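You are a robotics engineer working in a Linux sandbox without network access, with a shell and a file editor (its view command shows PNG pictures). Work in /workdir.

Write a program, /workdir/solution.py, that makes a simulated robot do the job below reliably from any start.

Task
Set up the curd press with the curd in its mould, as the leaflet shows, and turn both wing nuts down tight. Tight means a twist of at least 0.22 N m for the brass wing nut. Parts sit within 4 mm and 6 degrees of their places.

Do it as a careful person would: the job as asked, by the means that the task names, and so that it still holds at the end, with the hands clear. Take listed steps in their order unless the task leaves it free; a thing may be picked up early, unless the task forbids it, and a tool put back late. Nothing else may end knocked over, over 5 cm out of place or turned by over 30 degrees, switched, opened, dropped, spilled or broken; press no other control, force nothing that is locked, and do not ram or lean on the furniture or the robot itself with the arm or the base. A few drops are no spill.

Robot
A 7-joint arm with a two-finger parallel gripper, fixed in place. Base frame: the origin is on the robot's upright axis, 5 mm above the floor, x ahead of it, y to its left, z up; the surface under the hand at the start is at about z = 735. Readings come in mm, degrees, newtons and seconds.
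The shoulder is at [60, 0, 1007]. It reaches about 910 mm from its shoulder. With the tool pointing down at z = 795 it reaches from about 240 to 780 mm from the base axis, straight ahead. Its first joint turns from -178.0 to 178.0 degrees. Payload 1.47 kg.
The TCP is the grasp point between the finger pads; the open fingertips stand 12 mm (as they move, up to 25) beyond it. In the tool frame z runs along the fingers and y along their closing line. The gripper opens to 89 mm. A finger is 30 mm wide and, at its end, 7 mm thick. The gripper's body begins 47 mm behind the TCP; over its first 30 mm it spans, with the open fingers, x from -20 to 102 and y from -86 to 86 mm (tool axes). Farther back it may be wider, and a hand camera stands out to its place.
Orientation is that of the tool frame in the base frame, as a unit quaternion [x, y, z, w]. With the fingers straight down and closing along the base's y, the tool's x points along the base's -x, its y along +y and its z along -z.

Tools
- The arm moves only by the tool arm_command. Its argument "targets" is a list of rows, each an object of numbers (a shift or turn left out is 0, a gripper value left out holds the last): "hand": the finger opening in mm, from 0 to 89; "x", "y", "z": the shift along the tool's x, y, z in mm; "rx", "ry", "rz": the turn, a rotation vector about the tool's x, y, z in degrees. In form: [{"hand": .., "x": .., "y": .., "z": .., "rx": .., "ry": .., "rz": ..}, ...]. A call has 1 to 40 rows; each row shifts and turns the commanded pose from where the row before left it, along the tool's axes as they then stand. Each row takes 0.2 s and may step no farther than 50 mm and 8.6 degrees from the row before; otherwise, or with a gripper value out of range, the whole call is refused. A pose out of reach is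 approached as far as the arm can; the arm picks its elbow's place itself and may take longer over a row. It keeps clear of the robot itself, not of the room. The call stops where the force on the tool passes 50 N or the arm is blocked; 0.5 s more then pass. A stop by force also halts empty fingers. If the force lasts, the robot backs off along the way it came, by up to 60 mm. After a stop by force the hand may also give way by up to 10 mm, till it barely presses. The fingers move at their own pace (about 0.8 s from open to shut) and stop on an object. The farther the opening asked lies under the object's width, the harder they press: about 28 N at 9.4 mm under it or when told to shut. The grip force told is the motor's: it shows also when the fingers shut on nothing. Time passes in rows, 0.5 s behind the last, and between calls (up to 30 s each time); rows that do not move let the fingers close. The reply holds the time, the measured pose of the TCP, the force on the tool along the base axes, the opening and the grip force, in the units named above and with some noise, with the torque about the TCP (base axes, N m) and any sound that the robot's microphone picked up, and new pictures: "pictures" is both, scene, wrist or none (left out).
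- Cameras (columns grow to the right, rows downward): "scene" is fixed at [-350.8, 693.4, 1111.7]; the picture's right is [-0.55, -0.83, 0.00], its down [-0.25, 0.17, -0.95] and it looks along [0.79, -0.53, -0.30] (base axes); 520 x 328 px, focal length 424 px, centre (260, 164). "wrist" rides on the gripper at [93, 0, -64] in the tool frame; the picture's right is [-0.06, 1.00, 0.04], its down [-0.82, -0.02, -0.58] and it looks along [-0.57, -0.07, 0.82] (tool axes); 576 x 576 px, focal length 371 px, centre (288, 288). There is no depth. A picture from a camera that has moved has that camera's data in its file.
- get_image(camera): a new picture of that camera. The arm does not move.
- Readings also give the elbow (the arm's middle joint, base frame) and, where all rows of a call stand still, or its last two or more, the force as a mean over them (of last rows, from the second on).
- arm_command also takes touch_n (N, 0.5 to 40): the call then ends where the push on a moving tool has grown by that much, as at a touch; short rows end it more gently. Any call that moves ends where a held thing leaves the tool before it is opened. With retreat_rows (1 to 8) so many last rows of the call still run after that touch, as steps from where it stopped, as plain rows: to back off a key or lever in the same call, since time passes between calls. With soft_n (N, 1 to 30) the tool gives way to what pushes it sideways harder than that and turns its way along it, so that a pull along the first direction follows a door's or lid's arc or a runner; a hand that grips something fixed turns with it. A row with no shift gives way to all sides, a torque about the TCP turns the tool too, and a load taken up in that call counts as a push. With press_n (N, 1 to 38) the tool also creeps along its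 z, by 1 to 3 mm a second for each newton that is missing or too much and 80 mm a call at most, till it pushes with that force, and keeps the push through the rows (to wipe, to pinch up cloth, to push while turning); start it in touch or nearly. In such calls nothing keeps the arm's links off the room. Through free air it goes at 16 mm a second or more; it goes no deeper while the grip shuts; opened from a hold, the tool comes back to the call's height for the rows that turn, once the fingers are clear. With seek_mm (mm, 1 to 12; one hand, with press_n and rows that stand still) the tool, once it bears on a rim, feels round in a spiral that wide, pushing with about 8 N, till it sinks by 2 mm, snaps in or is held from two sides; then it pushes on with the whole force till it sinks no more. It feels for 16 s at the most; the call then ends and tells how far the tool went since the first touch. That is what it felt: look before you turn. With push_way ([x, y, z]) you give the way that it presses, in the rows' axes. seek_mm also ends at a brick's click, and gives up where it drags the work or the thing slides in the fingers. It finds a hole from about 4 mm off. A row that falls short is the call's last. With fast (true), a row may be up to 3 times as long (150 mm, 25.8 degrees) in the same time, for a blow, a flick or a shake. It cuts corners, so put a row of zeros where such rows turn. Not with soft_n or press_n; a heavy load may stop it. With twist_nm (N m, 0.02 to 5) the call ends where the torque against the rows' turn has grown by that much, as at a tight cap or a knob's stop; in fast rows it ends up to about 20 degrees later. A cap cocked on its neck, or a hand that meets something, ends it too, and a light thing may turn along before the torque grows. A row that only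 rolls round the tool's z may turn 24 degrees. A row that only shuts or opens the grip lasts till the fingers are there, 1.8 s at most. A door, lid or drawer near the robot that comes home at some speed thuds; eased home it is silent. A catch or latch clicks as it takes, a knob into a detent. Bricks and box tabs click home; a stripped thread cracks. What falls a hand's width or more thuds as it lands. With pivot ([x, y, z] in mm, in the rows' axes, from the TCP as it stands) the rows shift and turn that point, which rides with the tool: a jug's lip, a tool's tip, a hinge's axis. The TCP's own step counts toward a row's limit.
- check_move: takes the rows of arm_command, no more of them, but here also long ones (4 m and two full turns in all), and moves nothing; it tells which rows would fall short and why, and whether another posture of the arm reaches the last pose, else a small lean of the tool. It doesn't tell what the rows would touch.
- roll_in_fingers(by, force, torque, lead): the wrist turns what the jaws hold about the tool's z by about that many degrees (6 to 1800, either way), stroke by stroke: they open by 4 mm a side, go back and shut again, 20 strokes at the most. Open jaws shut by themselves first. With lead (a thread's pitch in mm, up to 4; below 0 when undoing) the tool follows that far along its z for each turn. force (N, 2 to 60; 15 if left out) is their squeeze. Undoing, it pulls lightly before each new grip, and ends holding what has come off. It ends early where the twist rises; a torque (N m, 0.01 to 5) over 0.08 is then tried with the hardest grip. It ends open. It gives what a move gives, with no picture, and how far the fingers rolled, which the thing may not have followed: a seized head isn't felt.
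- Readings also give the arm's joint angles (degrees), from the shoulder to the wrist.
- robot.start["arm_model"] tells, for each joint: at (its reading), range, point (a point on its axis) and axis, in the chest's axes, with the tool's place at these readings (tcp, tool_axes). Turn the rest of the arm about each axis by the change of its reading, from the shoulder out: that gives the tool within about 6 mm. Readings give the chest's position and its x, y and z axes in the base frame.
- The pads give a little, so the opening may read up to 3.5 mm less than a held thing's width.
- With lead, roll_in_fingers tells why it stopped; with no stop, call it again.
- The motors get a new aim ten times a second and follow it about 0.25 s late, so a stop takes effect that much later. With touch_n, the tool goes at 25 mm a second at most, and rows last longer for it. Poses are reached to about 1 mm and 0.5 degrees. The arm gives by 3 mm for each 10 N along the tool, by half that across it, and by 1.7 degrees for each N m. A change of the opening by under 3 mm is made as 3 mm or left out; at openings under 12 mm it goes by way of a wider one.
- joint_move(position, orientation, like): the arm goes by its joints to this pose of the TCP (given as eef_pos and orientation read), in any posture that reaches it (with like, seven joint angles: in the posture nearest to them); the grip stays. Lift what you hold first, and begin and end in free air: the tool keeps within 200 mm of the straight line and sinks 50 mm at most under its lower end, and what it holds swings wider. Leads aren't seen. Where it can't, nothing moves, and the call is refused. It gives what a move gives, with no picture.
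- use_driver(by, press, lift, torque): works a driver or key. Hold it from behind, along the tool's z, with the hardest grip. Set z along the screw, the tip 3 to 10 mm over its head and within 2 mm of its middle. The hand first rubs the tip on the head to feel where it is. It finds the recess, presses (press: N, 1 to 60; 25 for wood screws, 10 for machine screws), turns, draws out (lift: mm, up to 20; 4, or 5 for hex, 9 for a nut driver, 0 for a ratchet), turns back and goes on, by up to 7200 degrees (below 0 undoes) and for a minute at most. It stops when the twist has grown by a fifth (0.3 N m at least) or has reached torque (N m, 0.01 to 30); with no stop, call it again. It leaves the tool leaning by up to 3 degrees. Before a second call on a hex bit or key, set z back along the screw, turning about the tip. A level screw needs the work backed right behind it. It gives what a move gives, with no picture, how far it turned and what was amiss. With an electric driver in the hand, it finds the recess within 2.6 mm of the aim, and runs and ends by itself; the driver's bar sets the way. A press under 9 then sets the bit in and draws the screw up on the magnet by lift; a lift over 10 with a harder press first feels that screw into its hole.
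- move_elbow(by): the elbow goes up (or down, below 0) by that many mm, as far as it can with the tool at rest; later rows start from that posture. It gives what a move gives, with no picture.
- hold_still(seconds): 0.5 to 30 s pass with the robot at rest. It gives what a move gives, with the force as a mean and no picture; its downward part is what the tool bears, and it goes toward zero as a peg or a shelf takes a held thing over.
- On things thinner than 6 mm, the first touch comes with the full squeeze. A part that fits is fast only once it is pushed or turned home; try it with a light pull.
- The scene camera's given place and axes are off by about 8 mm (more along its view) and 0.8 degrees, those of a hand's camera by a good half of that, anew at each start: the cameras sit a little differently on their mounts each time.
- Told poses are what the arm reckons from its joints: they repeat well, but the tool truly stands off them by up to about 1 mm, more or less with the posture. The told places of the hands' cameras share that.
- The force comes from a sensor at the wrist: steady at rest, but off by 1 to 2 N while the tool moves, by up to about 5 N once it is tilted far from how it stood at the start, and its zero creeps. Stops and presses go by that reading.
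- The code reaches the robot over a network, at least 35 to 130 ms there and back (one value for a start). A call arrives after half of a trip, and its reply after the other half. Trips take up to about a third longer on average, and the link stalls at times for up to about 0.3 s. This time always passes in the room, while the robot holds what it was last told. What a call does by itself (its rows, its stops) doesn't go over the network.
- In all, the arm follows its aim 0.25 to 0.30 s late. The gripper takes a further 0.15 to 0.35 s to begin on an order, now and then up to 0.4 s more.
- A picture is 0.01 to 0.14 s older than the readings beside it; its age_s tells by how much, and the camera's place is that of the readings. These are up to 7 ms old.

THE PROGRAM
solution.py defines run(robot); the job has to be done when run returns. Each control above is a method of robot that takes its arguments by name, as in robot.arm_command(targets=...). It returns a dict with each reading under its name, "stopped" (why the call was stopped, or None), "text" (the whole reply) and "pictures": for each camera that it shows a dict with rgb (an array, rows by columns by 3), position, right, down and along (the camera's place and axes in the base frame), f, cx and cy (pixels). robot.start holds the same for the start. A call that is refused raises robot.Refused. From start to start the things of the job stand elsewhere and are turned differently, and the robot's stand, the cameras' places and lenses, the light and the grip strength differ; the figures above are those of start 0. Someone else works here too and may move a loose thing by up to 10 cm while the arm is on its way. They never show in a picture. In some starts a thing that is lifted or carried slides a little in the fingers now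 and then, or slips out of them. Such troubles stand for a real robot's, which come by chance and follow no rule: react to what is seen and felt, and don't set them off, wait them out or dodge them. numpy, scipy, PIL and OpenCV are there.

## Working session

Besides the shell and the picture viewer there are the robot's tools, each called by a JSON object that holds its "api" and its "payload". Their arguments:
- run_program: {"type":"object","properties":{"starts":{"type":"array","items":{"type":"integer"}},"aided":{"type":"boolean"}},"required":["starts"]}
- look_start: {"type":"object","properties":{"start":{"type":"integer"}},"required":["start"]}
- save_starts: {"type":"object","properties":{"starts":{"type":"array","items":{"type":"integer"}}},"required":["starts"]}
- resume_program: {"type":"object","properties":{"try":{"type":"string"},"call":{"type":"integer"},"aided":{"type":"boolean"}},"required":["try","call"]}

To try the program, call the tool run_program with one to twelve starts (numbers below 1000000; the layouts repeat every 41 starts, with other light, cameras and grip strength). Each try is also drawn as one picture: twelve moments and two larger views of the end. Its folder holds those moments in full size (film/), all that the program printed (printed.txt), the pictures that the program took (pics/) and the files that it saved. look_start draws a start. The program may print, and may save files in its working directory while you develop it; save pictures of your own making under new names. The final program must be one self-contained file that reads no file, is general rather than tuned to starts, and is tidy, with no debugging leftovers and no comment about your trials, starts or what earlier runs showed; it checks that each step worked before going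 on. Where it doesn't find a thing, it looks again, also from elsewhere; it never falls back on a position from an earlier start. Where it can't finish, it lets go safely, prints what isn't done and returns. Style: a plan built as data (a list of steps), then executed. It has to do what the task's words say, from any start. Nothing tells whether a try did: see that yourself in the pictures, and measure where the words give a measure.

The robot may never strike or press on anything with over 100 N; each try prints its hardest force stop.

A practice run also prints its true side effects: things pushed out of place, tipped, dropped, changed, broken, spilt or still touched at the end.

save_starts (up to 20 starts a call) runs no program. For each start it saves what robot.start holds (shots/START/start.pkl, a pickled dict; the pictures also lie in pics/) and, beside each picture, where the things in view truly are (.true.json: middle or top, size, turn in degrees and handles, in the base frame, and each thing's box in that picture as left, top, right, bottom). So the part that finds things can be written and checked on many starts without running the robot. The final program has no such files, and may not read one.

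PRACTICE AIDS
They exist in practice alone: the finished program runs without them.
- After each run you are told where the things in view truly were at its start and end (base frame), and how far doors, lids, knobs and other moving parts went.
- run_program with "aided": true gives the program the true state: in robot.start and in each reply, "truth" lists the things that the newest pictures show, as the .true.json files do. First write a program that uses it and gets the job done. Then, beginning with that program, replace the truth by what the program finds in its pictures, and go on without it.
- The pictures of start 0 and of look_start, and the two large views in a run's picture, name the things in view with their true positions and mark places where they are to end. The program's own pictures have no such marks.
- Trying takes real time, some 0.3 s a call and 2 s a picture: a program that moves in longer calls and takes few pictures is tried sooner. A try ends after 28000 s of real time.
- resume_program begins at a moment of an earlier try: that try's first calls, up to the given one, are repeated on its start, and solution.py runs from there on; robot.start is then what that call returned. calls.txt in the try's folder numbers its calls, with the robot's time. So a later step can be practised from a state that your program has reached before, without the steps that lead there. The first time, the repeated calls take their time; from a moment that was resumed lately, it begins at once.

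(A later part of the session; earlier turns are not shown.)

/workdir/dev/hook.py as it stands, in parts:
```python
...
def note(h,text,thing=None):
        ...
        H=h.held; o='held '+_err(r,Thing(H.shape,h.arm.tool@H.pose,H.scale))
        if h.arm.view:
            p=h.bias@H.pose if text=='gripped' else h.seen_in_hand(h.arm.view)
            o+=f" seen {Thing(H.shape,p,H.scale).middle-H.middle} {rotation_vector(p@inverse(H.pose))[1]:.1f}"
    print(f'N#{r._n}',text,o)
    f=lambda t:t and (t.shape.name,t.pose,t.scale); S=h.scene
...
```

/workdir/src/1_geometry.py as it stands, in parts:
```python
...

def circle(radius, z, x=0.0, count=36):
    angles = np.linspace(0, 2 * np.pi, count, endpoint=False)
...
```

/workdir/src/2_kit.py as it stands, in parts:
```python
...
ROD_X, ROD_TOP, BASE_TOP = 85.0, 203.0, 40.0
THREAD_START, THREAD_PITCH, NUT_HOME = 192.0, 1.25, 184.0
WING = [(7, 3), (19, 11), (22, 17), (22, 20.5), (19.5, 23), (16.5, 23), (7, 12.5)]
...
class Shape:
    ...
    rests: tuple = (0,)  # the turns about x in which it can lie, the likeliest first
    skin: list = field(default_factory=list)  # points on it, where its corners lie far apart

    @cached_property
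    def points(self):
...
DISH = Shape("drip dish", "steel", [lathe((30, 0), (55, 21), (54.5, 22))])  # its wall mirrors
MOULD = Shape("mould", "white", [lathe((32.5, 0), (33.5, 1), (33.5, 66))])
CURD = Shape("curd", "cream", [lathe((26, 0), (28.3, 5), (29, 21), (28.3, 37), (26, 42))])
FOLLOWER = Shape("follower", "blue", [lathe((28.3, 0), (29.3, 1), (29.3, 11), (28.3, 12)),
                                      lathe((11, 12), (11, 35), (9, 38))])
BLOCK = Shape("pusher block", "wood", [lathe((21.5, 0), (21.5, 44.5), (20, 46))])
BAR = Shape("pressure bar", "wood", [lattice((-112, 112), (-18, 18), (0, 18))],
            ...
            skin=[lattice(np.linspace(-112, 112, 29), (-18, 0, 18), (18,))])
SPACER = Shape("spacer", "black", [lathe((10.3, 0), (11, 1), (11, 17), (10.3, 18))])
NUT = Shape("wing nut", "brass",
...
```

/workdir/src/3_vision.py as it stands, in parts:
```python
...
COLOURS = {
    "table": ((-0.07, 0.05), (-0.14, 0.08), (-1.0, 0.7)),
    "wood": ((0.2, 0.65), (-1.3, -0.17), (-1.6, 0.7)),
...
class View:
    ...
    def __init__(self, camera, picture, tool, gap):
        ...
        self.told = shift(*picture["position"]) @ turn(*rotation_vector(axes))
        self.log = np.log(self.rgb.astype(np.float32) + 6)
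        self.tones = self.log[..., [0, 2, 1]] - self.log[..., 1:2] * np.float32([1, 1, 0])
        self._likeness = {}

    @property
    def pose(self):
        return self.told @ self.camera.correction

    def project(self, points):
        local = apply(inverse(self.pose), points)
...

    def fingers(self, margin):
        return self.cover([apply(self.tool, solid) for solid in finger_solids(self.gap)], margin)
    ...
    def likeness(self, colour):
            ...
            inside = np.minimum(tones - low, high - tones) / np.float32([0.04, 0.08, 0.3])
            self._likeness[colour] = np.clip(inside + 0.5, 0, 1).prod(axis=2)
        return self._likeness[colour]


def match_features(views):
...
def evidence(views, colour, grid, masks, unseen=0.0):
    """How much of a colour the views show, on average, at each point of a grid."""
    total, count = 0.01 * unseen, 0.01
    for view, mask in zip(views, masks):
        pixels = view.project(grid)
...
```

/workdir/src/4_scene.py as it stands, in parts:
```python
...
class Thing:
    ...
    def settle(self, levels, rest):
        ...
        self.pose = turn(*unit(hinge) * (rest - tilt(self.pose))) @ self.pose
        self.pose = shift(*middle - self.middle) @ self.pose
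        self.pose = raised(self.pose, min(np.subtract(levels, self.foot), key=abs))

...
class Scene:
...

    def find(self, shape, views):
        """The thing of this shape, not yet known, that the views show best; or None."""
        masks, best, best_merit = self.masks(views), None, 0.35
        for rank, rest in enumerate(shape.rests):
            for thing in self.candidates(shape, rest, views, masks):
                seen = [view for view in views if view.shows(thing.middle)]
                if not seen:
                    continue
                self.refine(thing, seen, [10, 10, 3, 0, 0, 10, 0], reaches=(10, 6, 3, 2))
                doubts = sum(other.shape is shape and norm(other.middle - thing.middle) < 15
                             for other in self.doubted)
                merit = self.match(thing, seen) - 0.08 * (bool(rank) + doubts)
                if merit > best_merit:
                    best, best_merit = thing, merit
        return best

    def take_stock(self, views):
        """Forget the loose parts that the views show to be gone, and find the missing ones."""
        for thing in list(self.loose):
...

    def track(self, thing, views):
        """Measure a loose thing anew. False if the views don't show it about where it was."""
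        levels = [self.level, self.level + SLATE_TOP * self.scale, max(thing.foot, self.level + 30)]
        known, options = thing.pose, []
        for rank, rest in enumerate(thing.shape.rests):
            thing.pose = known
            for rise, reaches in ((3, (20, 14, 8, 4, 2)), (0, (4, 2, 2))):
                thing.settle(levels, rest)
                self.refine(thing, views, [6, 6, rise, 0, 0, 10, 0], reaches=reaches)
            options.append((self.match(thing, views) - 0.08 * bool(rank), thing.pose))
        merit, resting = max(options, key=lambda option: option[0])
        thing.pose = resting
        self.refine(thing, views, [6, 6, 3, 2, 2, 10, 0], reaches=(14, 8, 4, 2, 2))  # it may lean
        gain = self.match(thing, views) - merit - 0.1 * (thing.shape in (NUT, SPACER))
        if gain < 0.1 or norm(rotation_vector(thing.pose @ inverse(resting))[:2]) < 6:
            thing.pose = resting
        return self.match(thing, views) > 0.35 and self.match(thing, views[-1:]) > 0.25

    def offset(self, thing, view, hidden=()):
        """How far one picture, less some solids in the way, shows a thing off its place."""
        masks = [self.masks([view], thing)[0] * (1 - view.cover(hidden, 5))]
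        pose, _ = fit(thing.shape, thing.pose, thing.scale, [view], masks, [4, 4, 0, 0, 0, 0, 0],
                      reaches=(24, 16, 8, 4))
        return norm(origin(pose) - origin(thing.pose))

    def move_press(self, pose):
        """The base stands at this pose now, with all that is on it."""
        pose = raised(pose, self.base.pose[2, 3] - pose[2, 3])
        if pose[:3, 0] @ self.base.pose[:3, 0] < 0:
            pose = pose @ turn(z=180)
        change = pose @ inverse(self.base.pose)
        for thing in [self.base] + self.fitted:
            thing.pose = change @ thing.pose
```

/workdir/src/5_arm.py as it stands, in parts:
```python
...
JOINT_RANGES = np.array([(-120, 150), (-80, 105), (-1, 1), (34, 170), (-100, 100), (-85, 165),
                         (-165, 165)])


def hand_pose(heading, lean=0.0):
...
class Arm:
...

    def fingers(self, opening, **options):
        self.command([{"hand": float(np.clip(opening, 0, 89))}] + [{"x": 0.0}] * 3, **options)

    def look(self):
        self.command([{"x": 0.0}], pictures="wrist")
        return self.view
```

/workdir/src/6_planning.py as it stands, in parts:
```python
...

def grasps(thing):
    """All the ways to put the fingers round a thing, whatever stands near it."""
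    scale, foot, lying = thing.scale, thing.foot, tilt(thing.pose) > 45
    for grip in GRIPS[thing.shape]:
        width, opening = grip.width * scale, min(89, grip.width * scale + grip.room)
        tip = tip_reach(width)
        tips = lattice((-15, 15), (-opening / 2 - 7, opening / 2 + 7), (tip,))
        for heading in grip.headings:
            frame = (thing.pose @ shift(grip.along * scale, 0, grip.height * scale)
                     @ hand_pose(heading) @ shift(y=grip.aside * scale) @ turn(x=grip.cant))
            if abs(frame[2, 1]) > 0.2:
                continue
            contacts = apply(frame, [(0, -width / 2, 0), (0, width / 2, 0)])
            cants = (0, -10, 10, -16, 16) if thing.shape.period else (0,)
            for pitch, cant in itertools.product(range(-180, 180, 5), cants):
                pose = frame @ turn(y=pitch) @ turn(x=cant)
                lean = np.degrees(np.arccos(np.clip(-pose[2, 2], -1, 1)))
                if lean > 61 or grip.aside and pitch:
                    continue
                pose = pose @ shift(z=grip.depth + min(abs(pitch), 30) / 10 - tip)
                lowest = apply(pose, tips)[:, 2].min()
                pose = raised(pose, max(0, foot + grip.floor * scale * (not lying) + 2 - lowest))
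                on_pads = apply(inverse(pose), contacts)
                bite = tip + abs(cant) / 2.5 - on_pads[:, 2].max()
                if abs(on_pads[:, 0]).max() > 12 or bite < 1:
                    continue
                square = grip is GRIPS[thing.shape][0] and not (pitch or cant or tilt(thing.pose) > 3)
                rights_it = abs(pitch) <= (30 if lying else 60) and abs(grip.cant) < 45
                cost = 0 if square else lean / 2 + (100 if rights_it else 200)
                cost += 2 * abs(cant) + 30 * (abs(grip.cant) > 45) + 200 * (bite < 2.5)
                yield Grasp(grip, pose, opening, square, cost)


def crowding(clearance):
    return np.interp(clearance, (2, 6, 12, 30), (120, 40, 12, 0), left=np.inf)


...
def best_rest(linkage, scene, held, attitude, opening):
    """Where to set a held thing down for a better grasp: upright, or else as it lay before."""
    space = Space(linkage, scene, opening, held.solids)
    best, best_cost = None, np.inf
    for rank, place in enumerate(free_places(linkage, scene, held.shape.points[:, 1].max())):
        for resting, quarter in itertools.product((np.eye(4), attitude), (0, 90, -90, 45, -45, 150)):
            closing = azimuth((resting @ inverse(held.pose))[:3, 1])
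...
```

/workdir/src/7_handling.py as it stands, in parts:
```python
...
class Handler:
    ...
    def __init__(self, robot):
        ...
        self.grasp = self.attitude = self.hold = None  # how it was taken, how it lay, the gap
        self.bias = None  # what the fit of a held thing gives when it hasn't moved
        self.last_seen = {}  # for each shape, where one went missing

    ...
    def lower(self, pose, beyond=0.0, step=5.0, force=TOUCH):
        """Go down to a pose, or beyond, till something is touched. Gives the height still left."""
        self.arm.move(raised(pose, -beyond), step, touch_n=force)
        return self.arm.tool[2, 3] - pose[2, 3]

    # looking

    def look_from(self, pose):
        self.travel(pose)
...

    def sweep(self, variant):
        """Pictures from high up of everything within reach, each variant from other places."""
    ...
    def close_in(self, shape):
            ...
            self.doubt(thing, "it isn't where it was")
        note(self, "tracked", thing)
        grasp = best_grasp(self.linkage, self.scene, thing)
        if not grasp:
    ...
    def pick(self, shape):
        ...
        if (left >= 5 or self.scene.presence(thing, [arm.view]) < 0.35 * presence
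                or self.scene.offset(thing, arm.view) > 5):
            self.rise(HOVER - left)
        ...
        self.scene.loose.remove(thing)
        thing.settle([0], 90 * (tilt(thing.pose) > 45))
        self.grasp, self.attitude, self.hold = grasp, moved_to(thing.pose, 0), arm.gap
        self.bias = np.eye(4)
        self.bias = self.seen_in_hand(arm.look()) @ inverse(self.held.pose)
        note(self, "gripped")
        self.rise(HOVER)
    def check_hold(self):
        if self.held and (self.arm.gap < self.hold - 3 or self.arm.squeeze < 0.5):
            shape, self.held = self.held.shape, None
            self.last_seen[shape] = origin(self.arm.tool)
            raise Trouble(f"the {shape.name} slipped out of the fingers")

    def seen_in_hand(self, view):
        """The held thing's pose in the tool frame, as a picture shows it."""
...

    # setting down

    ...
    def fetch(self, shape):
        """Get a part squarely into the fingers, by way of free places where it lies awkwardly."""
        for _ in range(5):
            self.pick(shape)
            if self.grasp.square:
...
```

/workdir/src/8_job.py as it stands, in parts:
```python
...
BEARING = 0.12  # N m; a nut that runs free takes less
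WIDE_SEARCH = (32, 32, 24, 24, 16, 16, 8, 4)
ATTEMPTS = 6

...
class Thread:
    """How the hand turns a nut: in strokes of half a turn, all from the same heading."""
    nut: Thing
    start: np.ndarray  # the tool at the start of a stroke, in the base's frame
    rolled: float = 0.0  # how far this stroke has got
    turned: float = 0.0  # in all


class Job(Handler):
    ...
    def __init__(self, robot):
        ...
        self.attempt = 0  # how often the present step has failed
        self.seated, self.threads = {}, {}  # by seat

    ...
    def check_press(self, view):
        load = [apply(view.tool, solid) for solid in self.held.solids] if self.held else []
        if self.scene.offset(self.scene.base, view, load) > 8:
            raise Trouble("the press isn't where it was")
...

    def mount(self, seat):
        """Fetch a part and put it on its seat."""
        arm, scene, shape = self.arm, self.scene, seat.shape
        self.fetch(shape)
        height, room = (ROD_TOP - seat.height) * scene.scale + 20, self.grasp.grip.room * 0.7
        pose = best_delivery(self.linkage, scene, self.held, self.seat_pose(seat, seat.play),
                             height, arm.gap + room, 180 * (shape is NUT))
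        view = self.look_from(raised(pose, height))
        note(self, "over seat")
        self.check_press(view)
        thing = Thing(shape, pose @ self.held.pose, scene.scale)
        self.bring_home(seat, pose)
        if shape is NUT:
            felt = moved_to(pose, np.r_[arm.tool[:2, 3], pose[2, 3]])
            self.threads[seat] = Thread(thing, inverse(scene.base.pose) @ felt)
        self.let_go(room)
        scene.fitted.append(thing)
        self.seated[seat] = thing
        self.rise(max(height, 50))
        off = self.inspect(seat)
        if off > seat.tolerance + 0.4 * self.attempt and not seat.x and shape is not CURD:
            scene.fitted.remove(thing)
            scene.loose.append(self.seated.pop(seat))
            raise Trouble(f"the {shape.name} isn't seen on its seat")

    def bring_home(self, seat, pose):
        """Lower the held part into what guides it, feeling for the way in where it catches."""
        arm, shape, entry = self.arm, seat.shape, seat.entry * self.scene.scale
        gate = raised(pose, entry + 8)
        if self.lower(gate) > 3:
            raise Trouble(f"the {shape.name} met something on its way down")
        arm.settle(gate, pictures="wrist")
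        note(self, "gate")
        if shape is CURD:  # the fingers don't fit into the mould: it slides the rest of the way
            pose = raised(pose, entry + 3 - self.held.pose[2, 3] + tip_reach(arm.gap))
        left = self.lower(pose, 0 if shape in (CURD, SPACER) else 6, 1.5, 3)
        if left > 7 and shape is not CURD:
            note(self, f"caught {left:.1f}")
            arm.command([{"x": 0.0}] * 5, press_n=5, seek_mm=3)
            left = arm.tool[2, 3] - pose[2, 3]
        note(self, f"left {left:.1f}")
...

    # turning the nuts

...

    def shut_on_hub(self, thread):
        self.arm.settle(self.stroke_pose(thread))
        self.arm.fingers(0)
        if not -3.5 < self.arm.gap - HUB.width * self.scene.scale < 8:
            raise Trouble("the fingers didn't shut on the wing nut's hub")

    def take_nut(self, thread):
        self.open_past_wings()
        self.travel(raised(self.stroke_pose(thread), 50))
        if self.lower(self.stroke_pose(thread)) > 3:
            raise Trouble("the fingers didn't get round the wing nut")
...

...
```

View /workdir/pics/a.png

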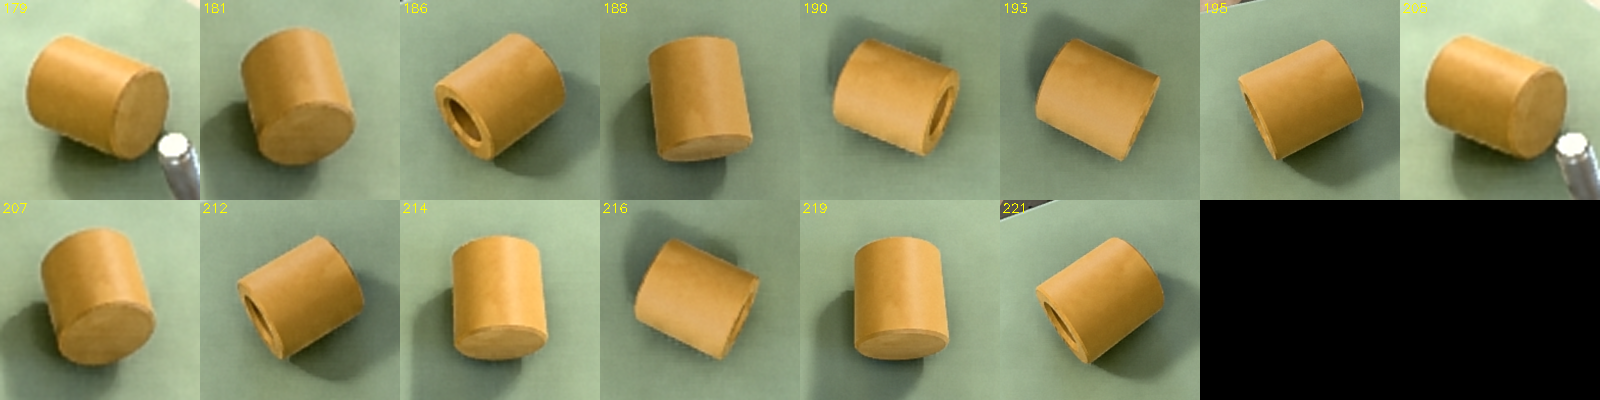

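```bash
cd /workdir && mkdir -p bak && cp -r src bak/src_017 && cat > /tmp/e.py <<'E'
import sys; sys.path.insert(0,'/workdir/tools')
from ed import *
sub('src/2_kit.py',
'''    skin: list = field(default_factory=list)  # points on it, where its corners lie far apart
''','''    skin: list = field(default_factory=list)  # points on it, where its corners lie far apart
    mouth: tuple = ()  # the radius and height of an opening that tells its ends apart
''',
'''[lathe((32.5, 0), (33.5, 1), (33.5, 66))])''','''[lathe((32.5, 0), (33.5, 1), (33.5, 66))],
              rests=(0, 90), mouth=(30, 66))''',
'''(28.3, 37), (26, 42))])''','''(28.3, 37), (26, 42))],
             rests=(0, 90))''',
'''(21.5, 44.5), (20, 46))])''','''(21.5, 44.5), (20, 46))],
              rests=(0, 90), mouth=(13, 0))''',
'''(11, 17), (10.3, 18))])''','''(11, 17), (10.3, 18))], rests=(0, 90))''')
sub('src/3_vision.py',
'''        self.log = np.log(self.rgb.astype(np.float32) + 6)
        self.tones = self.log[..., [0, 2, 1]] - self.log[..., 1:2] * np.float32([1, 1, 0])
        self._likeness = {}
''','''        self._likeness = {}

    @property
    def tones(self):
        log = np.log(self.rgb.astype(np.float32) + 6)
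        return log[..., [0, 2, 1]] - log[..., 1:2] * np.float32([1, 1, 0])
''',
'''(-0.14, 0.08), (-1.0, 0.7)),''','''(-0.14, 0.08), (-1.5, 0.7)),''',
'''.prod(axis=2)
        return''','''.prod(axis=2)
            if colour == "black":  # the table in deep shade is as dark
                self._likeness[colour] *= 1 - self.likeness("table")
        return''',
'''    total, count = 0.01 * unseen, 0.01
''','''    total, count = np.full(grid.shape[:-1], 0.01 * unseen, np.float32), 0.01
''')
between('src/4_scene.py','    def find(self','    def take_stock','''    def find(self, shape, views):
        """The thing of this shape, not yet known, that the views show best; or None."""
        masks, best, best_merit = self.masks(views), None, 0.35
        for rest in shape.rests:
            for rank, thing in enumerate(self.candidates(shape, rest, views, masks)):
                seen = [view for view in views if view.shows(thing.middle)]
                if not seen:
                    continue
                self.refine(thing, seen, [10, 10, 3, 0, 0, 10, 0], reaches=(10, 6, 3, 2))
                doubts = rank + (rest != shape.rests[0]) + sum(
                    other.shape is shape and norm(other.middle - thing.middle) < 15
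                    for other in self.doubted)
                merit = self.match(thing, seen) * 0.87 ** doubts
                if merit > best_merit:
                    best, best_merit = thing, merit
        return best

''')
between('src/4_scene.py','    def track(self','    def move_press','''    def track(self, thing, views):
        """Measure a loose thing anew. False if the views don't show it about where it was."""
        levels = [self.level, self.level + SLATE_TOP * self.scale, max(thing.foot, self.level + 30)]
        known, middle, options = thing.pose, thing.middle, []
        for rest in thing.shape.rests:
            for yaw in range(0, 180, 45) if rest and not lies(known) else [0]:
                thing.pose = shift(*middle) @ turn(z=yaw) @ shift(*-middle) @ known
                for rise, reaches in ((3, (20, 14, 8, 4, 2)), (0, (4, 2, 2))):
                    thing.settle(levels, rest)
                    self.refine(thing, views, [6, 6, rise, 0, 0, 10, 0], reaches=reaches)
                unusual = rest != thing.shape.rests[0]
                options.append((self.match(thing, views) - 0.08 * unusual, thing.pose))
        merit, resting = max(options, key=lambda option: option[0])
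        thing.pose = resting
        self.refine(thing, views, [6, 6, 3, 2, 2, 10, 0], reaches=(14, 8, 4, 2, 2))  # it may lean
        gain = self.match(thing, views) - merit - 0.1 * (thing.shape in (NUT, SPACER))
        if gain < 0.1 or abs(tilt(thing.pose) - tilt(resting)) < 6:
            thing.pose = resting
        return self.match(thing, views) > 0.35 and self.match(thing, views[-1:]) > 0.2

    def tell_ends(self, thing, views):
        """Turn the model of a hollow thing so that its mouth is where the views show it."""
        middle, sights = apply(inverse(thing.pose), thing.middle), []
        poses = [thing.pose, thing.pose @ shift(*middle) @ turn(x=180) @ shift(*-middle)]
        for (end, pose), view in itertools.product(enumerate(poses), views):
            rim = apply(pose, circle(*thing.shape.mouth) * thing.scale)
            centre = rim.mean(axis=0)
            facing = unit(centre - thing.middle) @ unit(origin(view.pose) - centre)
            sureness = find_edges(view, view.clear, rim, rim_normals(view, rim), 3)[1]
            sights.append((facing, end, np.median(sureness)))
        _, end, sureness = max(sights)
        thing.pose = poses[end if sureness > 0.5 else 1 - end]
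        return sights

    def has_moved(self, thing, view, limit, hidden=()):
        """Whether one picture, less some solids in the way, shows a thing so far off its place."""
        masks = [self.masks([view], thing)[0] * (1 - view.cover(hidden, 5))]
        found, _ = fit(thing.shape, thing.pose, thing.scale, [view], masks, [4, 4, 0, 0, 0, 0, 0],
                       reaches=(24, 16, 8, 4))
        before, after = (agreement(thing.shape, pose, thing.scale, [view], masks) or 0
                         for pose in (thing.pose, found))
        return norm(origin(found) - origin(thing.pose)) > limit and before < max(after - 0.1, 0.2)

''')
sub('src/1_geometry.py','''def circle(radius''','''def lies(pose):
    """Whether the pose's z is nearer to level than to upright."""
    return 45 < tilt(pose) < 135


def circle(radius''')
between('src/5_arm.py','    def fingers(self','    def look','''    def fingers(self, opening, **options):
        """Set the opening, and wait till the fingers have come to rest."""
        self.command([{"hand": float(np.clip(opening, 0, 89))}] + [STILL] * 3, **options)
        for _ in range(5):
            if self.stopped:
                self.command([STILL] * 8, **options)

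''')
sub('src/5_arm.py','[{"x": 0.0}]','[STILL]','''(-165, 165)])
''','''(-165, 165)])
STILL = {"x": 0.0}  # a row that lets time pass
''')
sub('src/8_job.py','[{"x": 0.0}]','[STILL]')
between('src/6_planning.py','def grasps(thing)','def crowding','''def grasps(thing):
    """All the ways to put the fingers round a thing, whatever stands near it."""
    scale, foot, fallen = thing.scale, thing.foot, round(tilt(thing.pose) / 90)
    for grip in GRIPS[thing.shape]:
        width, opening = grip.width * scale, min(89, grip.width * scale + grip.room)
        tip = tip_reach(width)
        tips = lattice((-15, 15), (-opening / 2 - 7, opening / 2 + 7), (tip,))
        for heading in grip.headings:
            frame = (thing.pose @ shift(grip.along * scale, 0, grip.height * scale)
                     @ hand_pose(heading) @ shift(y=grip.aside * scale) @ turn(x=grip.cant))
            if abs(frame[2, 1]) > 0.2:
                continue
            contacts = apply(frame, [(0, -width / 2, 0), (0, width / 2, 0)])
            cants = (0, -10, 10, -16, 16) if thing.shape.period else (0,)
            for pitch, cant in itertools.product(range(-180, 180, 5), cants):
                pose = frame @ turn(y=pitch) @ turn(x=cant)
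                lean = 180 - tilt(pose)
                if lean > 61 or grip.aside and pitch:
                    continue
                rights_it = abs(pitch) <= (60, 30, 120)[fallen] and abs(grip.cant) < 45
                pose = pose @ shift(z=grip.depth + min(abs(pitch), 30) / 10 - tip)
                if rights_it:  # the fingers have to be clear of the table once it stands
                    sunk = grip.floor * scale - apply(inverse(thing.pose) @ pose, tips)[:, 2].min()
                    pose = shift(*max(0, sunk + 1) * thing.pose[:3, 2]) @ pose
                pose = raised(pose, max(0, foot + 2 - apply(pose, tips)[:, 2].min()))
                on_pads = apply(inverse(pose), contacts)
                bite = tip + abs(cant) / 2.5 - on_pads[:, 2].max()
                if abs(on_pads[:, 0]).max() > 12 or bite < 1:
                    continue
                square = grip is GRIPS[thing.shape][0] and pitch == cant == 0 and tilt(thing.pose) < 3
                cost = 0 if square else lean / 2 + 100 * (max(fallen, 1) + (not rights_it))
                cost += 2 * abs(cant) + 30 * (abs(grip.cant) > 45) + 200 * (bite < 2.5)
                yield Grasp(grip, pose, opening, square, cost)


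''')
sub('src/6_planning.py',
'''for a better grasp: upright, or else as it lay before."""
    space = Space(linkage, scene, opening, held.solids)
''','''for a better grasp: upright, or as near to that as may be."""
    space = Space(linkage, scene, opening, held.solids)
    restings = [np.eye(4), attitude]
    if tilt(attitude) > 135:
        restings.append(attitude @ inverse(held.pose) @ turn(y=-90) @ held.pose)
''','itertools.product((np.eye(4), attitude), (0, 90','itertools.product(restings, (0, 90')
sub('src/4_scene.py','''        self.pose = shift(*middle - self.middle) @ self.pose
''','''        if lies(self.pose) and not self.shape.period:  # a round thing is rolled till its y is level
            self.pose = self.pose @ turn(z=azimuth(self.pose[2]))
        self.pose = shift(*middle - self.middle) @ self.pose
''')
sub('src/7_handling.py',
'''        self.bias = None  # what the fit of a held thing gives when it hasn't moved
''','',
'''        self.bias = np.eye(4)
        self.bias = self.seen_in_hand(arm.look()) @ inverse(self.held.pose)
''','',
'self.scene.offset(thing, arm.view) > 5','self.scene.has_moved(thing, arm.view, 5)',
'90 * (tilt(thing.pose) > 45)','90 * round(tilt(thing.pose) / 90)',
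'''        note(self, "tracked", thing)
''','''        if shape.mouth:
            if lies(thing.pose):
                views += map(self.look_from, self.end_on(thing))
            note(self, f"ends {max(self.scene.tell_ends(thing, views))}")
        note(self, "tracked", thing)
''',
'''    def sweep(self, variant):''','''    def end_on(self, thing):
        """A list with the viewpoint, if any, that looks most along a thing's axis."""
        return sorted(self.viewpoints(thing.middle, 220),
                      key=lambda pose: abs((pose @ self.arm.mount)[:3, 2] @ thing.pose[:3, 2]))[-1:]

    def sweep(self, variant):''',
'for _ in range(5):\n            self.pick','for _ in range(7):\n            self.pick')
between('src/7_handling.py','    def seen_in_hand','    # setting down','')
between('dev/hook.py','        if h.arm.view:',"    print(f'N#",'')
E
python3 /tmp/e.py && sed -n '/^def swing_between/,/^def lies/p' src/1_geometry.py
```

```text
def swing_between(a, b):
    """The rotation vector of the shortest turn from one unit vector to another."""
    axis = np.cross(a, b)
    return unit(axis) * np.degrees(np.arctan2(norm(axis), a @ b))


def tilt(pose):
    return norm(swing_between(UP, pose[:3, 2]))


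def lies(pose):
```

```bash
cd /workdir && cat > /tmp/e.py <<'E'
import sys; sys.path.insert(0,'/workdir/tools')
from ed import *
sub('src/4_scene.py','abs(tilt(thing.pose) - tilt(resting)) < 6','norm(rotation_vector(thing.pose @ inverse(resting))[:2]) < 6')
sub('src/8_job.py','ATTEMPTS = 6','ATTEMPTS = 8',
'self.seated, self.threads = {}, {}  # by seat','self.threads = {}  # by seat',
'self.scene.offset(self.scene.base, view, load) > 8','self.scene.has_moved(self.scene.base, view, 8, load)',
'    nut: Thing\n','')
between('src/8_job.py','    def mount(self','    # turning the nuts','''    def mount(self, seat):
        """Put a part on its seat. If it left the fingers over there, see first how it fell."""
        shape, pose = seat.shape, self.seat_pose(seat, seat.play)
        if shape in self.last_seen and norm((self.last_seen[shape] - origin(pose))[:2]) < 20:
            self.last_seen.pop(shape)
            thing = Thing(shape, pose, self.scene.scale)
        else:
            thing = self.deliver(seat)
        if shape is NUT:
            self.feel_for_nut(seat)
        else:
            self.inspect(seat, thing)
        self.scene.fitted.append(thing)

    def deliver(self, seat):
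        arm, scene, shape = self.arm, self.scene, seat.shape
        self.fetch(shape)
        height, room = (ROD_TOP - seat.height) * scene.scale + 25, self.grasp.grip.room * 0.7
        pose = best_delivery(self.linkage, scene, self.held, self.seat_pose(seat, seat.play),
                             height, arm.gap + room, 180 * (shape is NUT))
        thing = Thing(shape, pose @ self.held.pose, scene.scale)
        if shape is NUT:
            self.threads[seat] = Thread(inverse(scene.base.pose) @ pose)
        view = self.look_from(raised(pose, height))
        note(self, "over seat")
        self.check_press(view)
        self.bring_home(seat, pose)
        if shape is NUT:  # the rod is where it was felt
            self.threads[seat].start[:2, 3] = (inverse(scene.base.pose) @ arm.tool)[:2, 3]
        self.let_go(room)
        self.rise(max(height, 50))
        return thing

    def bring_home(self, seat, pose):
        """Lower the held part into what guides it, feeling for the way in where it catches."""
        arm, shape, entry = self.arm, seat.shape, seat.entry * self.scene.scale
        gate = raised(pose, entry + SLIDE)
        if self.lower(gate) > 3:
            raise Trouble(f"the {shape.name} met something on its way down")
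        arm.settle(gate)
        note(self, "gate")
        if shape is CURD:  # the fingers don't fit into the mould: it slides the rest of the way
            pose = raised(pose, entry + 3 - self.held.pose[2, 3] + tip_reach(arm.gap))
        left = self.lower(pose, 0 if shape in (CURD, SPACER) else 6, 1.5, 3)
        if left > 7 and shape is not CURD:
            note(self, f"caught {left:.1f}")
            arm.command([STILL] * 5, press_n=5, seek_mm=3)
            self.check_hold()
            left = arm.tool[2, 3] - pose[2, 3]
        note(self, f"left {left:.1f}")
        lowest = -10 if shape is SPACER else -4  # a spacer may tip the bar
        if not lowest < left < (8 if shape is NUT else SLIDE):
            raise Trouble(f"the {shape.name} didn't come to rest on its seat")

    def inspect(self, seat, thing):
        """See from two sides that a part is on its seat. If it is off, it is to be taken again."""
        scene, shape = self.scene, thing.shape
        self.arm.fingers(89)
        scene.loose.append(thing)
        views = []
        for _ in range(2):
            views += map(self.look_from, self.opposite(thing.middle, self.arm.tool))
        scene.refine(thing, views, [3, 3, 1, 0, 0, 10 * bool(shape.period), 0])
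        off = norm((origin(thing.pose) - origin(self.seat_pose(seat))) * (1, 1, 0.5))
        note(self, f"fitted off {off:.1f} match {scene.match(thing, views)} {scene.presence(thing, views)}", thing)
        if shape is CURD:  # the mould hides its outline
            seen = scene.presence(thing, views) > 0.2
        else:
            seen = scene.match(thing, views) > 0.28
        if seen and off > seat.tolerance + 0.4 * self.attempt:
            raise Trouble(f"the {shape.name} sits off its seat")
        scene.loose.remove(thing)
        if not seen:
            raise Trouble(f"the {shape.name} isn't seen on its seat")

    def feel_for_nut(self, seat):
        if seat not in self.threads:
            raise Trouble("the wing nut isn't on its rod")
        self.take_nut(self.threads[seat])
        self.leave_nut(self.threads[seat])

''')
between('src/8_job.py','    def shut_on_hub','    def take_nut','''    def shut_on_hub(self, thread):
        """Grip the nut. If it has turned by itself and its wings lie across, turn after it."""
        arm, hub = self.arm, HUB.width * self.scene.scale
        for _ in range(3):
            arm.settle(self.stroke_pose(thread))
            arm.fingers(0)
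            if hub - 3.5 < arm.gap < hub + 8:
                return
            across = arm.gap > hub
            self.open_past_wings()
            if not across:
                break
            note(self, "wings across")
            thread.rolled = (thread.rolled - 60) % 180
        raise Trouble("the fingers didn't shut on the wing nut's hub")

''')
sub('src/8_job.py','''    def turn_nut(self''','''    def leave_nut(self, thread):
        self.ease_off(thread)
        self.rise(50)

    def turn_nut(self''')
between('src/8_job.py','    def run_down','    def withdraw','''    def turn_down(self, thread, goal):
        """Turn a nut till it has made the goal in all, very slowly wherever it bears.

        True if it got tight before that.
        """
        arm, tight = self.arm, TIGHT - 0.02 * self.attempt
        self.take_nut(thread)
        firm = False
        for _ in range(80):
            left, free = goal - thread.turned, thread.turned < FREE_RUN
            if firm or left < 5:
                note(self, f"{'tight' if firm else 'run'} {thread.turned:.0f} {arm.twist}")
                self.leave_nut(thread)
                return firm
            if thread.bears:
                reached = self.stroke(thread, left, 0.5, tight)
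                firm = reached and self.withstands(thread, tight - 0.03)
            else:
                reached = self.stroke(thread, left, 15 if free else 3, BEARING) and not free
            thread.bears = reached or arm.twist > BEARING
            if arm.twist > 2 * BEARING and not firm:  # the press itself may be what turns
                self.check_press(arm.look())
        raise Trouble("the wing nut doesn't run down its thread")

    def run_down(self, seat, turns):
        """Spin a nut most of the way down. On its own it would only tip the bar."""
        thread = self.threads[seat]
        if self.turn_down(thread, 360 * turns) and thread.turned < FREE_RUN:
            raise Trouble("the wing nut jams on its thread")

    def tighten(self):
        """Give the nuts a turn each by turns, till both are tight and the first one still is."""
        firm = []
        for thread in list(self.threads.values()) * 10:
            firm.append(self.turn_down(thread, thread.turned + 360))
            if firm[-3:] == [True] * 3:
                return
        raise Trouble("a wing nut turns without getting tight")

''')
sub('src/8_job.py','''    turned: float = 0.0  # in all
''','''    turned: float = 0.0  # in all
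    bears: bool = False  # the nut was last felt to bear on its spacer
''','WIDE_SEARCH =','''FREE_RUN = 1400  # so far a nut turns for certain before it meets its spacer
SLIDE = 15.0  # so far a part may have slid down in the fingers
WIDE_SEARCH =''',
'Job.run_down, FIRST_NUT)','Job.run_down, FIRST_NUT, 5.0)','Job.run_down, SECOND_NUT)','Job.run_down, SECOND_NUT, 5.5)',
'Seat(CURD, 48, 62, guide=MOULD)','Seat(CURD, 48, 62, guide=MOULD, tolerance=15)',
'36.5, -ROD_X)','36.5, -ROD_X, tolerance=6)','36.5, ROD_X)','36.5, ROD_X, tolerance=6)')
between('src/8_job.py','    ("tighten the second','    ("take the hand','''    ("tighten both wing nuts evenly", Job.tighten),
''')
sub('src/2_kit.py','THREAD_START, THREAD_PITCH, NUT_HOME = 192.0, 1.25, 184.0','THREAD_START, THREAD_PITCH = 192.0, 1.25')
sub('src/7_handling.py','''step, touch_n=force)
''','''step, touch_n=force)
        self.check_hold()
''','''            shape, self.held = self.held.shape, None
            self.last_seen[shape] = origin(self.arm.tool)
''','''            shape = self.held.shape
            self.last_seen[shape], self.held = apply(self.arm.tool, self.held.middle), None
''')
E
python3 /tmp/e.py && tools/build.sh dev && cat > /tmp/c.py <<'E'
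import sys,os; sys.path.insert(0,'/workdir/tools')
from ov import *
import collections
np.set_printoptions(precision=2)
E=collections.defaultdict(list); M=collections.defaultdict(list); H=[]
for d in sorted(glob.glob('/workdir/runs/01[67]*')):
    R=Run(os.path.basename(d)); prev=None
    for k,N in enumerate(R.notes):
        if N['text']=='tracked':
            S,th=R.scene(N)
            nxt=[i for i in R.pics if i>N['n']][0]; v=R.view(nxt); e=norm(err(th,v.truth)[:2]); mv=S.has_moved(th,v,5)
            if mv or e>4: H.append((R.name[-10:],N['n'],th.shape.name,round(e),bool(mv)))
            if th.shape.mouth: E[th.shape.name].append(max(S.tell_ends(th,R.before(N['n'],2)))[2])
        if N['text'].startswith('fitted'):
            if prev and prev['thing'][0]!=N['thing'][0] and 'nut' not in N['thing'][0]:
                S,_=R.scene(prev); th=mk(N['thing']); vs=R.before(prev['n'],2); S.refine(th,vs,[3,3,1,0,0,0,0]); M[th.shape.name].append((S.match(th,vs),S.presence(th,vs)))
            prev=N
for k,v in E.items(): print(k,np.sort(v))
for k,v in M.items(): print('empty',k,np.percentile(v,[0,50,100],axis=0).T.ravel())
print(H)
E
(python3 /tmp/c.py > /tmp/c.txt 2>&1 &  python3 tools/t6.py '017_start[35679]' '017_start1?' > /tmp/t6_new.txt 2>&1; wait); cat /tmp/c.txt; sed -E 's/nut e[0-2] m0.[6-9]. t90;? ?//g' /tmp/t6_new.txt | cut -c1-330
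```

```text
mould [0.4  0.42 0.47 0.51 0.51 0.56 0.7  0.79 0.82 0.84 0.85 0.97 0.98 0.99 1.   1.   1.   1.   1.   1.   1.  ]
pusher block [0.09 0.09 0.1  0.11 0.11 0.11 0.12 0.12 0.12 0.13 0.14 0.14 0.14 0.14 0.14 0.15 0.17 0.17 0.18 0.18 0.19 0.2  0.21 0.22 0.22]
empty mould [0.   0.16 0.27 0.   0.34 0.6 ]
empty curd [0.   0.01 0.13 0.   0.   0.07]
empty follower [0. 0. 0. 0. 0. 0.]
empty pusher block [0.   0.01 0.06 0.09 0.13 0.16]
empty pressure bar [0.01 0.04 0.23 0.5  0.58 0.61]
empty spacer [0.   0.04 0.11 0.01 0.03 0.19]
[('16_start14', 265, 'pressure bar', 30, False), ('16_start16', 72, 'mould', 92, False), ('16_start20', 38, 'drip dish', 89, False), ('16_start22', 40, 'drip dish', 62, True), ('17_start11', 285, 'spacer', 76, False), ('017_start3', 269, 'spacer', 68, False), ('017_start5', 333, 'pusher block', 5, False)]
017_start10 11 curd e1 m0.51 t0; | 
017_start11 11 dish e4 m0.79 t0; | #100 curd e1.2 m0.52 t0; #357 nut e1.0 m0.51 t90; #478 nut e1.7 m0.61 t90; #495 nut e1.2 m0.53 t90
017_start12 11 | #132 curd e1.6 m0.73 t0; #297 nut e1.5 m0.43 t90; #415 nut e0.6 m0.54 t90; #432 nut e1.4 m0.43 t90
017_start13 11 | #270 spacer e2.1 m0.80 t0; #294 nut e1.9 m0.59 t90
017_start3 11 curd e1 m0.54 t0; | #90 curd e1.6 m0.66 t0; #347 nut e1.8 m0.66 t90; #367 nut e1.8 m0.57 t90
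017_start5 11 | 
017_start6 11 spacer e405 m0.62 t90 | 
017_start7 11 | #281 nut e1.8 m0.49 t90; #417 nut e1.7 m0.46 t90
017_start9 11 | 
```

```bash
cd /workdir && sed -i 's/views) > 0.28/views) > 0.32/' src/8_job.py && cat > /tmp/b.py <<'E'
import sys; sys.path.insert(0,'/workdir/tools')
from ov import *
R=Run('017_start6'); N=[N for N in R.notes if N['text'].startswith('table felt')][0]; S,_=R.scene(N)
vs=R.before(N['n'],13); print([t.middle for t in S.loose if t.shape is SPACER]); S.loose=[t for t in S.loose if t.shape is not SPACER]
m=S.masks(vs); ims=[]
for rest in (0,90):
  for t in S.candidates(SPACER,rest,vs,m):
    seen=[v for v in vs if v.shows(t.middle)]
    S.refine(t,seen,[10,10,3,0,0,10,0],reaches=(10,6,3,2)); ms=[round(float(S.match(t,[v],-1)),2) for v in seen]; print(rest,t.middle,S.match(t,seen),ms); ims.append(tile(seen[np.argmax(ms)],t,200,half=40))
R=Run('016_start14'); N=[N for N in R.notes if N['n']==265][0]; S,th=R.scene(N); v=R.view([i for i in R.pics if i>265][0]); ims.append(tile(v,th,200,half=288,at=th.middle)); print(S.match(th,[v]),S.presence(th,[v]),err(th,v.truth))
for r in ('017_start3','017_start5','017_start6','017_start7','017_start9'):
    R=Run(r); N=[N for N in R.notes if N['text']=='tracked' and N['thing'][0]=='mould'][0]; S,th=R.scene(N); v=R.before(N['n'])[0]
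    print([round(float(np.median(find_edges(v,v.clear,rim,rim_normals(v,rim),2)[1])),2) for rim in (apply(th.pose,circle(q,66)*th.scale) for q in (28,29,30,31,32))]); ims.append(tile(v,th,200))
sheet(ims,6)
E
python3 /tmp/b.py; tools/n.sh 016_start14 266 272 | cut -c1-120
```

```text
[array([533.5, 451.9, 743.1]), array([545. , 117.2, 742.8])]
0 [533.5 451.9 743.1] 0.9683376 [0.99, 0.96, 0.96, 0.99, 0.96, 0.95]
0 [231.9 754.8 735.7] 0.42975074 [0.45, 0.54, 0.48, -1.0, 0.14]
0 [203.  687.9 736.8] 0.4632407 [0.31, 0.63, 0.56, 0.35]
90 [533.6 451.6 743.6] 0.8850622 [0.92, 0.96, 0.86, 0.91, 0.84, 0.82]
90 [231.8 755.7 738. ] 0.3786153 [0.36, 0.48, 0.42, -1.0, 0.16]
90 [203.3 688.  734.4] 0.61852145 [0.49, 0.67, 0.91, 0.42]
0.0 0.0 [-26.9  13.1   0.2  -0.1]
[0.51, 0.5, 0.4, 1.0, 1.0]
[0.38, 0.58, 0.84, 1.0, 1.0]
[0.38, 0.51, 0.59, 1.0, 1.0]
[0.41, 0.39, 0.83, 1.0, 1.0]
[0.74, 0.59, 0.96, 1.0, 1.0]
 #266 j [591.6,-80.1,845.1] F [-0.7,-0.6,-0.3] Tz 0.0 gap 50.4 0.0 j48 
 #267 a [591.8,-79.9,772.9] F [-1.1,-0.4,1.2] Tz -0.01 gap 50.4 0.2 j47 touch_n: 4.0 stopped in row 16: TOUCH 
 #268 a [592.0,-79.9,846.1] F [-0.5,-0.2,-0.2] Tz -0.01 gap 50.4 0.0 j48 
slide the bar over the rods: the pressure bar wasnt taken: the fingers didnt get round it
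 #269 a [591.4,-80.0,1009.4] F [-0.7,0.1,-0.2] Tz 0.0 gap 50.4 0.1 j48 
 #270 a [591.4,-80.0,1009.3] F [-0.74,-0.09,0.03] Tz 0.0 gap 88.4 0.0 j48 
 #271 j [547.2,178.0,1033.1] F [-0.7,-0.3,-0.1] Tz 0.0 gap 88.4 0.1 j150 
 #272 a [547.3,177.9,1033.1] F [-0.86,-0.28,-0.1] Tz 0.0 gap 88.4 0.0 j150 P 
```

View /workdir/pics/a.png

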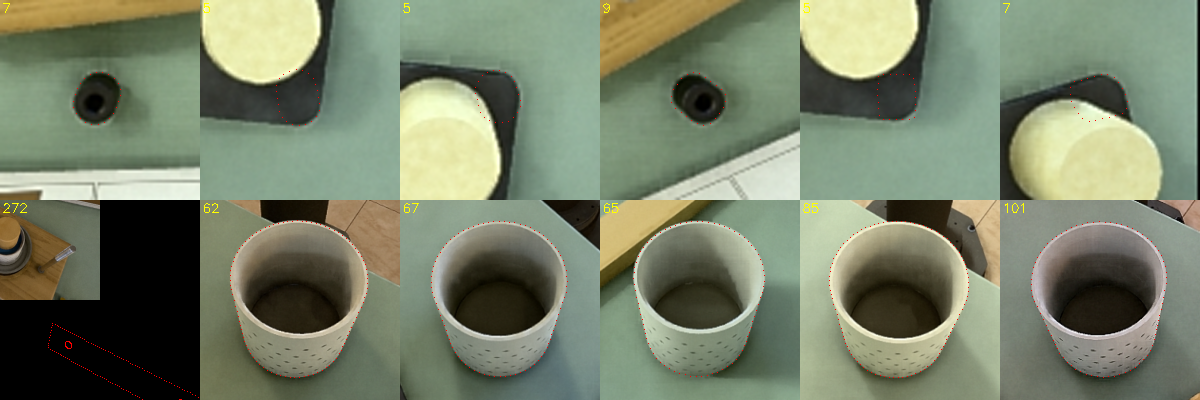

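```bash
cd /workdir
cat > dev/e7.py <<'E'
def run(robot):
    job=Job(robot); job.survey(); S=job.scene
    track=S.track; want={}
    def flip(t):
        m=apply(inverse(t.pose),t.middle); t.pose=t.pose@shift(*m)@turn(x=180)@shift(*-m)
    def tr(t,views):
        z=t.pose[:3,2].copy(); ok=track(t,views)
        if t.pose[:3,2]@z<0: flip(t)
        return ok
    S.track=tr; S.tell_ends=lambda t,v:[0]
    inv=int(abs(robot.start['eef_pos'][0])*10)%2
    for shape,goal in ((BLOCK,90*inv),(MOULD,90-90*inv),(SPACER,90),(CURD,90)):
        print('==',shape.name,goal)
        try:
            for t in S.loose:
                if t.shape is shape: flip(t)
            for k in range(5):
                job.pick(shape); print('grasp cost',job.grasp.cost); job.set_down(); t=S.loose[-1]; note(job,'laid',t)
                if shape.mouth:
                    job.arm.fingers(89)
                    for p in job.viewpoints(t.middle,220): job.look_from(p)
                    note(job,'round',t)
                if abs(tilt(t.pose)-goal)<10: break
        except Trouble as e:
            print('TROUBLE',e); job.come_clear()
    job.withdraw(); job.travel(shift(*robot.start['eef_pos'])@hand_pose(40)); job.arm.command([STILL],pictures='both')
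E
tools/build.sh dev/e7.py; cat > /tmp/b.py <<'E'
import sys; sys.path.insert(0,'/workdir/tools')
from ov import *
R=Run('017_start6'); N=[N for N in R.notes if N['text'].startswith('table felt')][0]; S,_=R.scene(N)
vs=R.before(N['n'],13); t=[t for t in S.loose if t.shape is SPACER][1]
np.set_printoptions(precision=2)
for v in vs:
    if v.shows(t.middle):
        c=v.cover(t.solids)>0; print(v.n,round(float(S.match(t,[v],-1)),2),round(float(v.likeness('table')[c].mean()),2),np.median(v.tones[c]-v.table_tone,axis=0),v.table_tone)
R=Run('017_start10'); N=[N for N in R.notes if N['n']==233 and N['text']=='doubt'][0]; S,t=R.scene(N); v=R.before(233)[0]
c=v.cover(t.solids)>0; o=(v.cover(t.solids,8)-v.cover(t.solids,3))>0
print(np.percentile(v.tones[c]-v.table_tone,[10,50,90],axis=0).T,np.percentile(v.tones[o]-v.table_tone,[10,50,90],axis=0).T,S.match(t,[v]))
E
python3 /tmp/b.py
```

```text
7 0.64 0.13 [ 0.07  0.01 -0.76] [-0.17 -0.16  5.16]
9 0.68 0.36 [ 0.05  0.02 -0.92] [-0.17 -0.16  5.15]
11 0.44 0.44 [ 0.05  0.   -1.28] [-0.17 -0.16  5.15]
13 0.68 0.41 [ 0.02  0.01 -1.39] [-0.17 -0.14  5.12]
24 0.5 0.16 [ 0.07  0.01 -0.95] [-0.17 -0.15  5.14]
26 0.52 0.22 [ 0.04  0.02 -0.92] [-0.16 -0.16  5.25]
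[[-0.02  0.2   0.43]
 [-0.67 -0.4   0.18]
 [-2.95 -2.09 -1.6 ]] [[-0.07 -0.04 -0.01]
 [-0.37 -0.02  0.02]
 [-1.04 -0.75 -0.64]] 0.4400657
```

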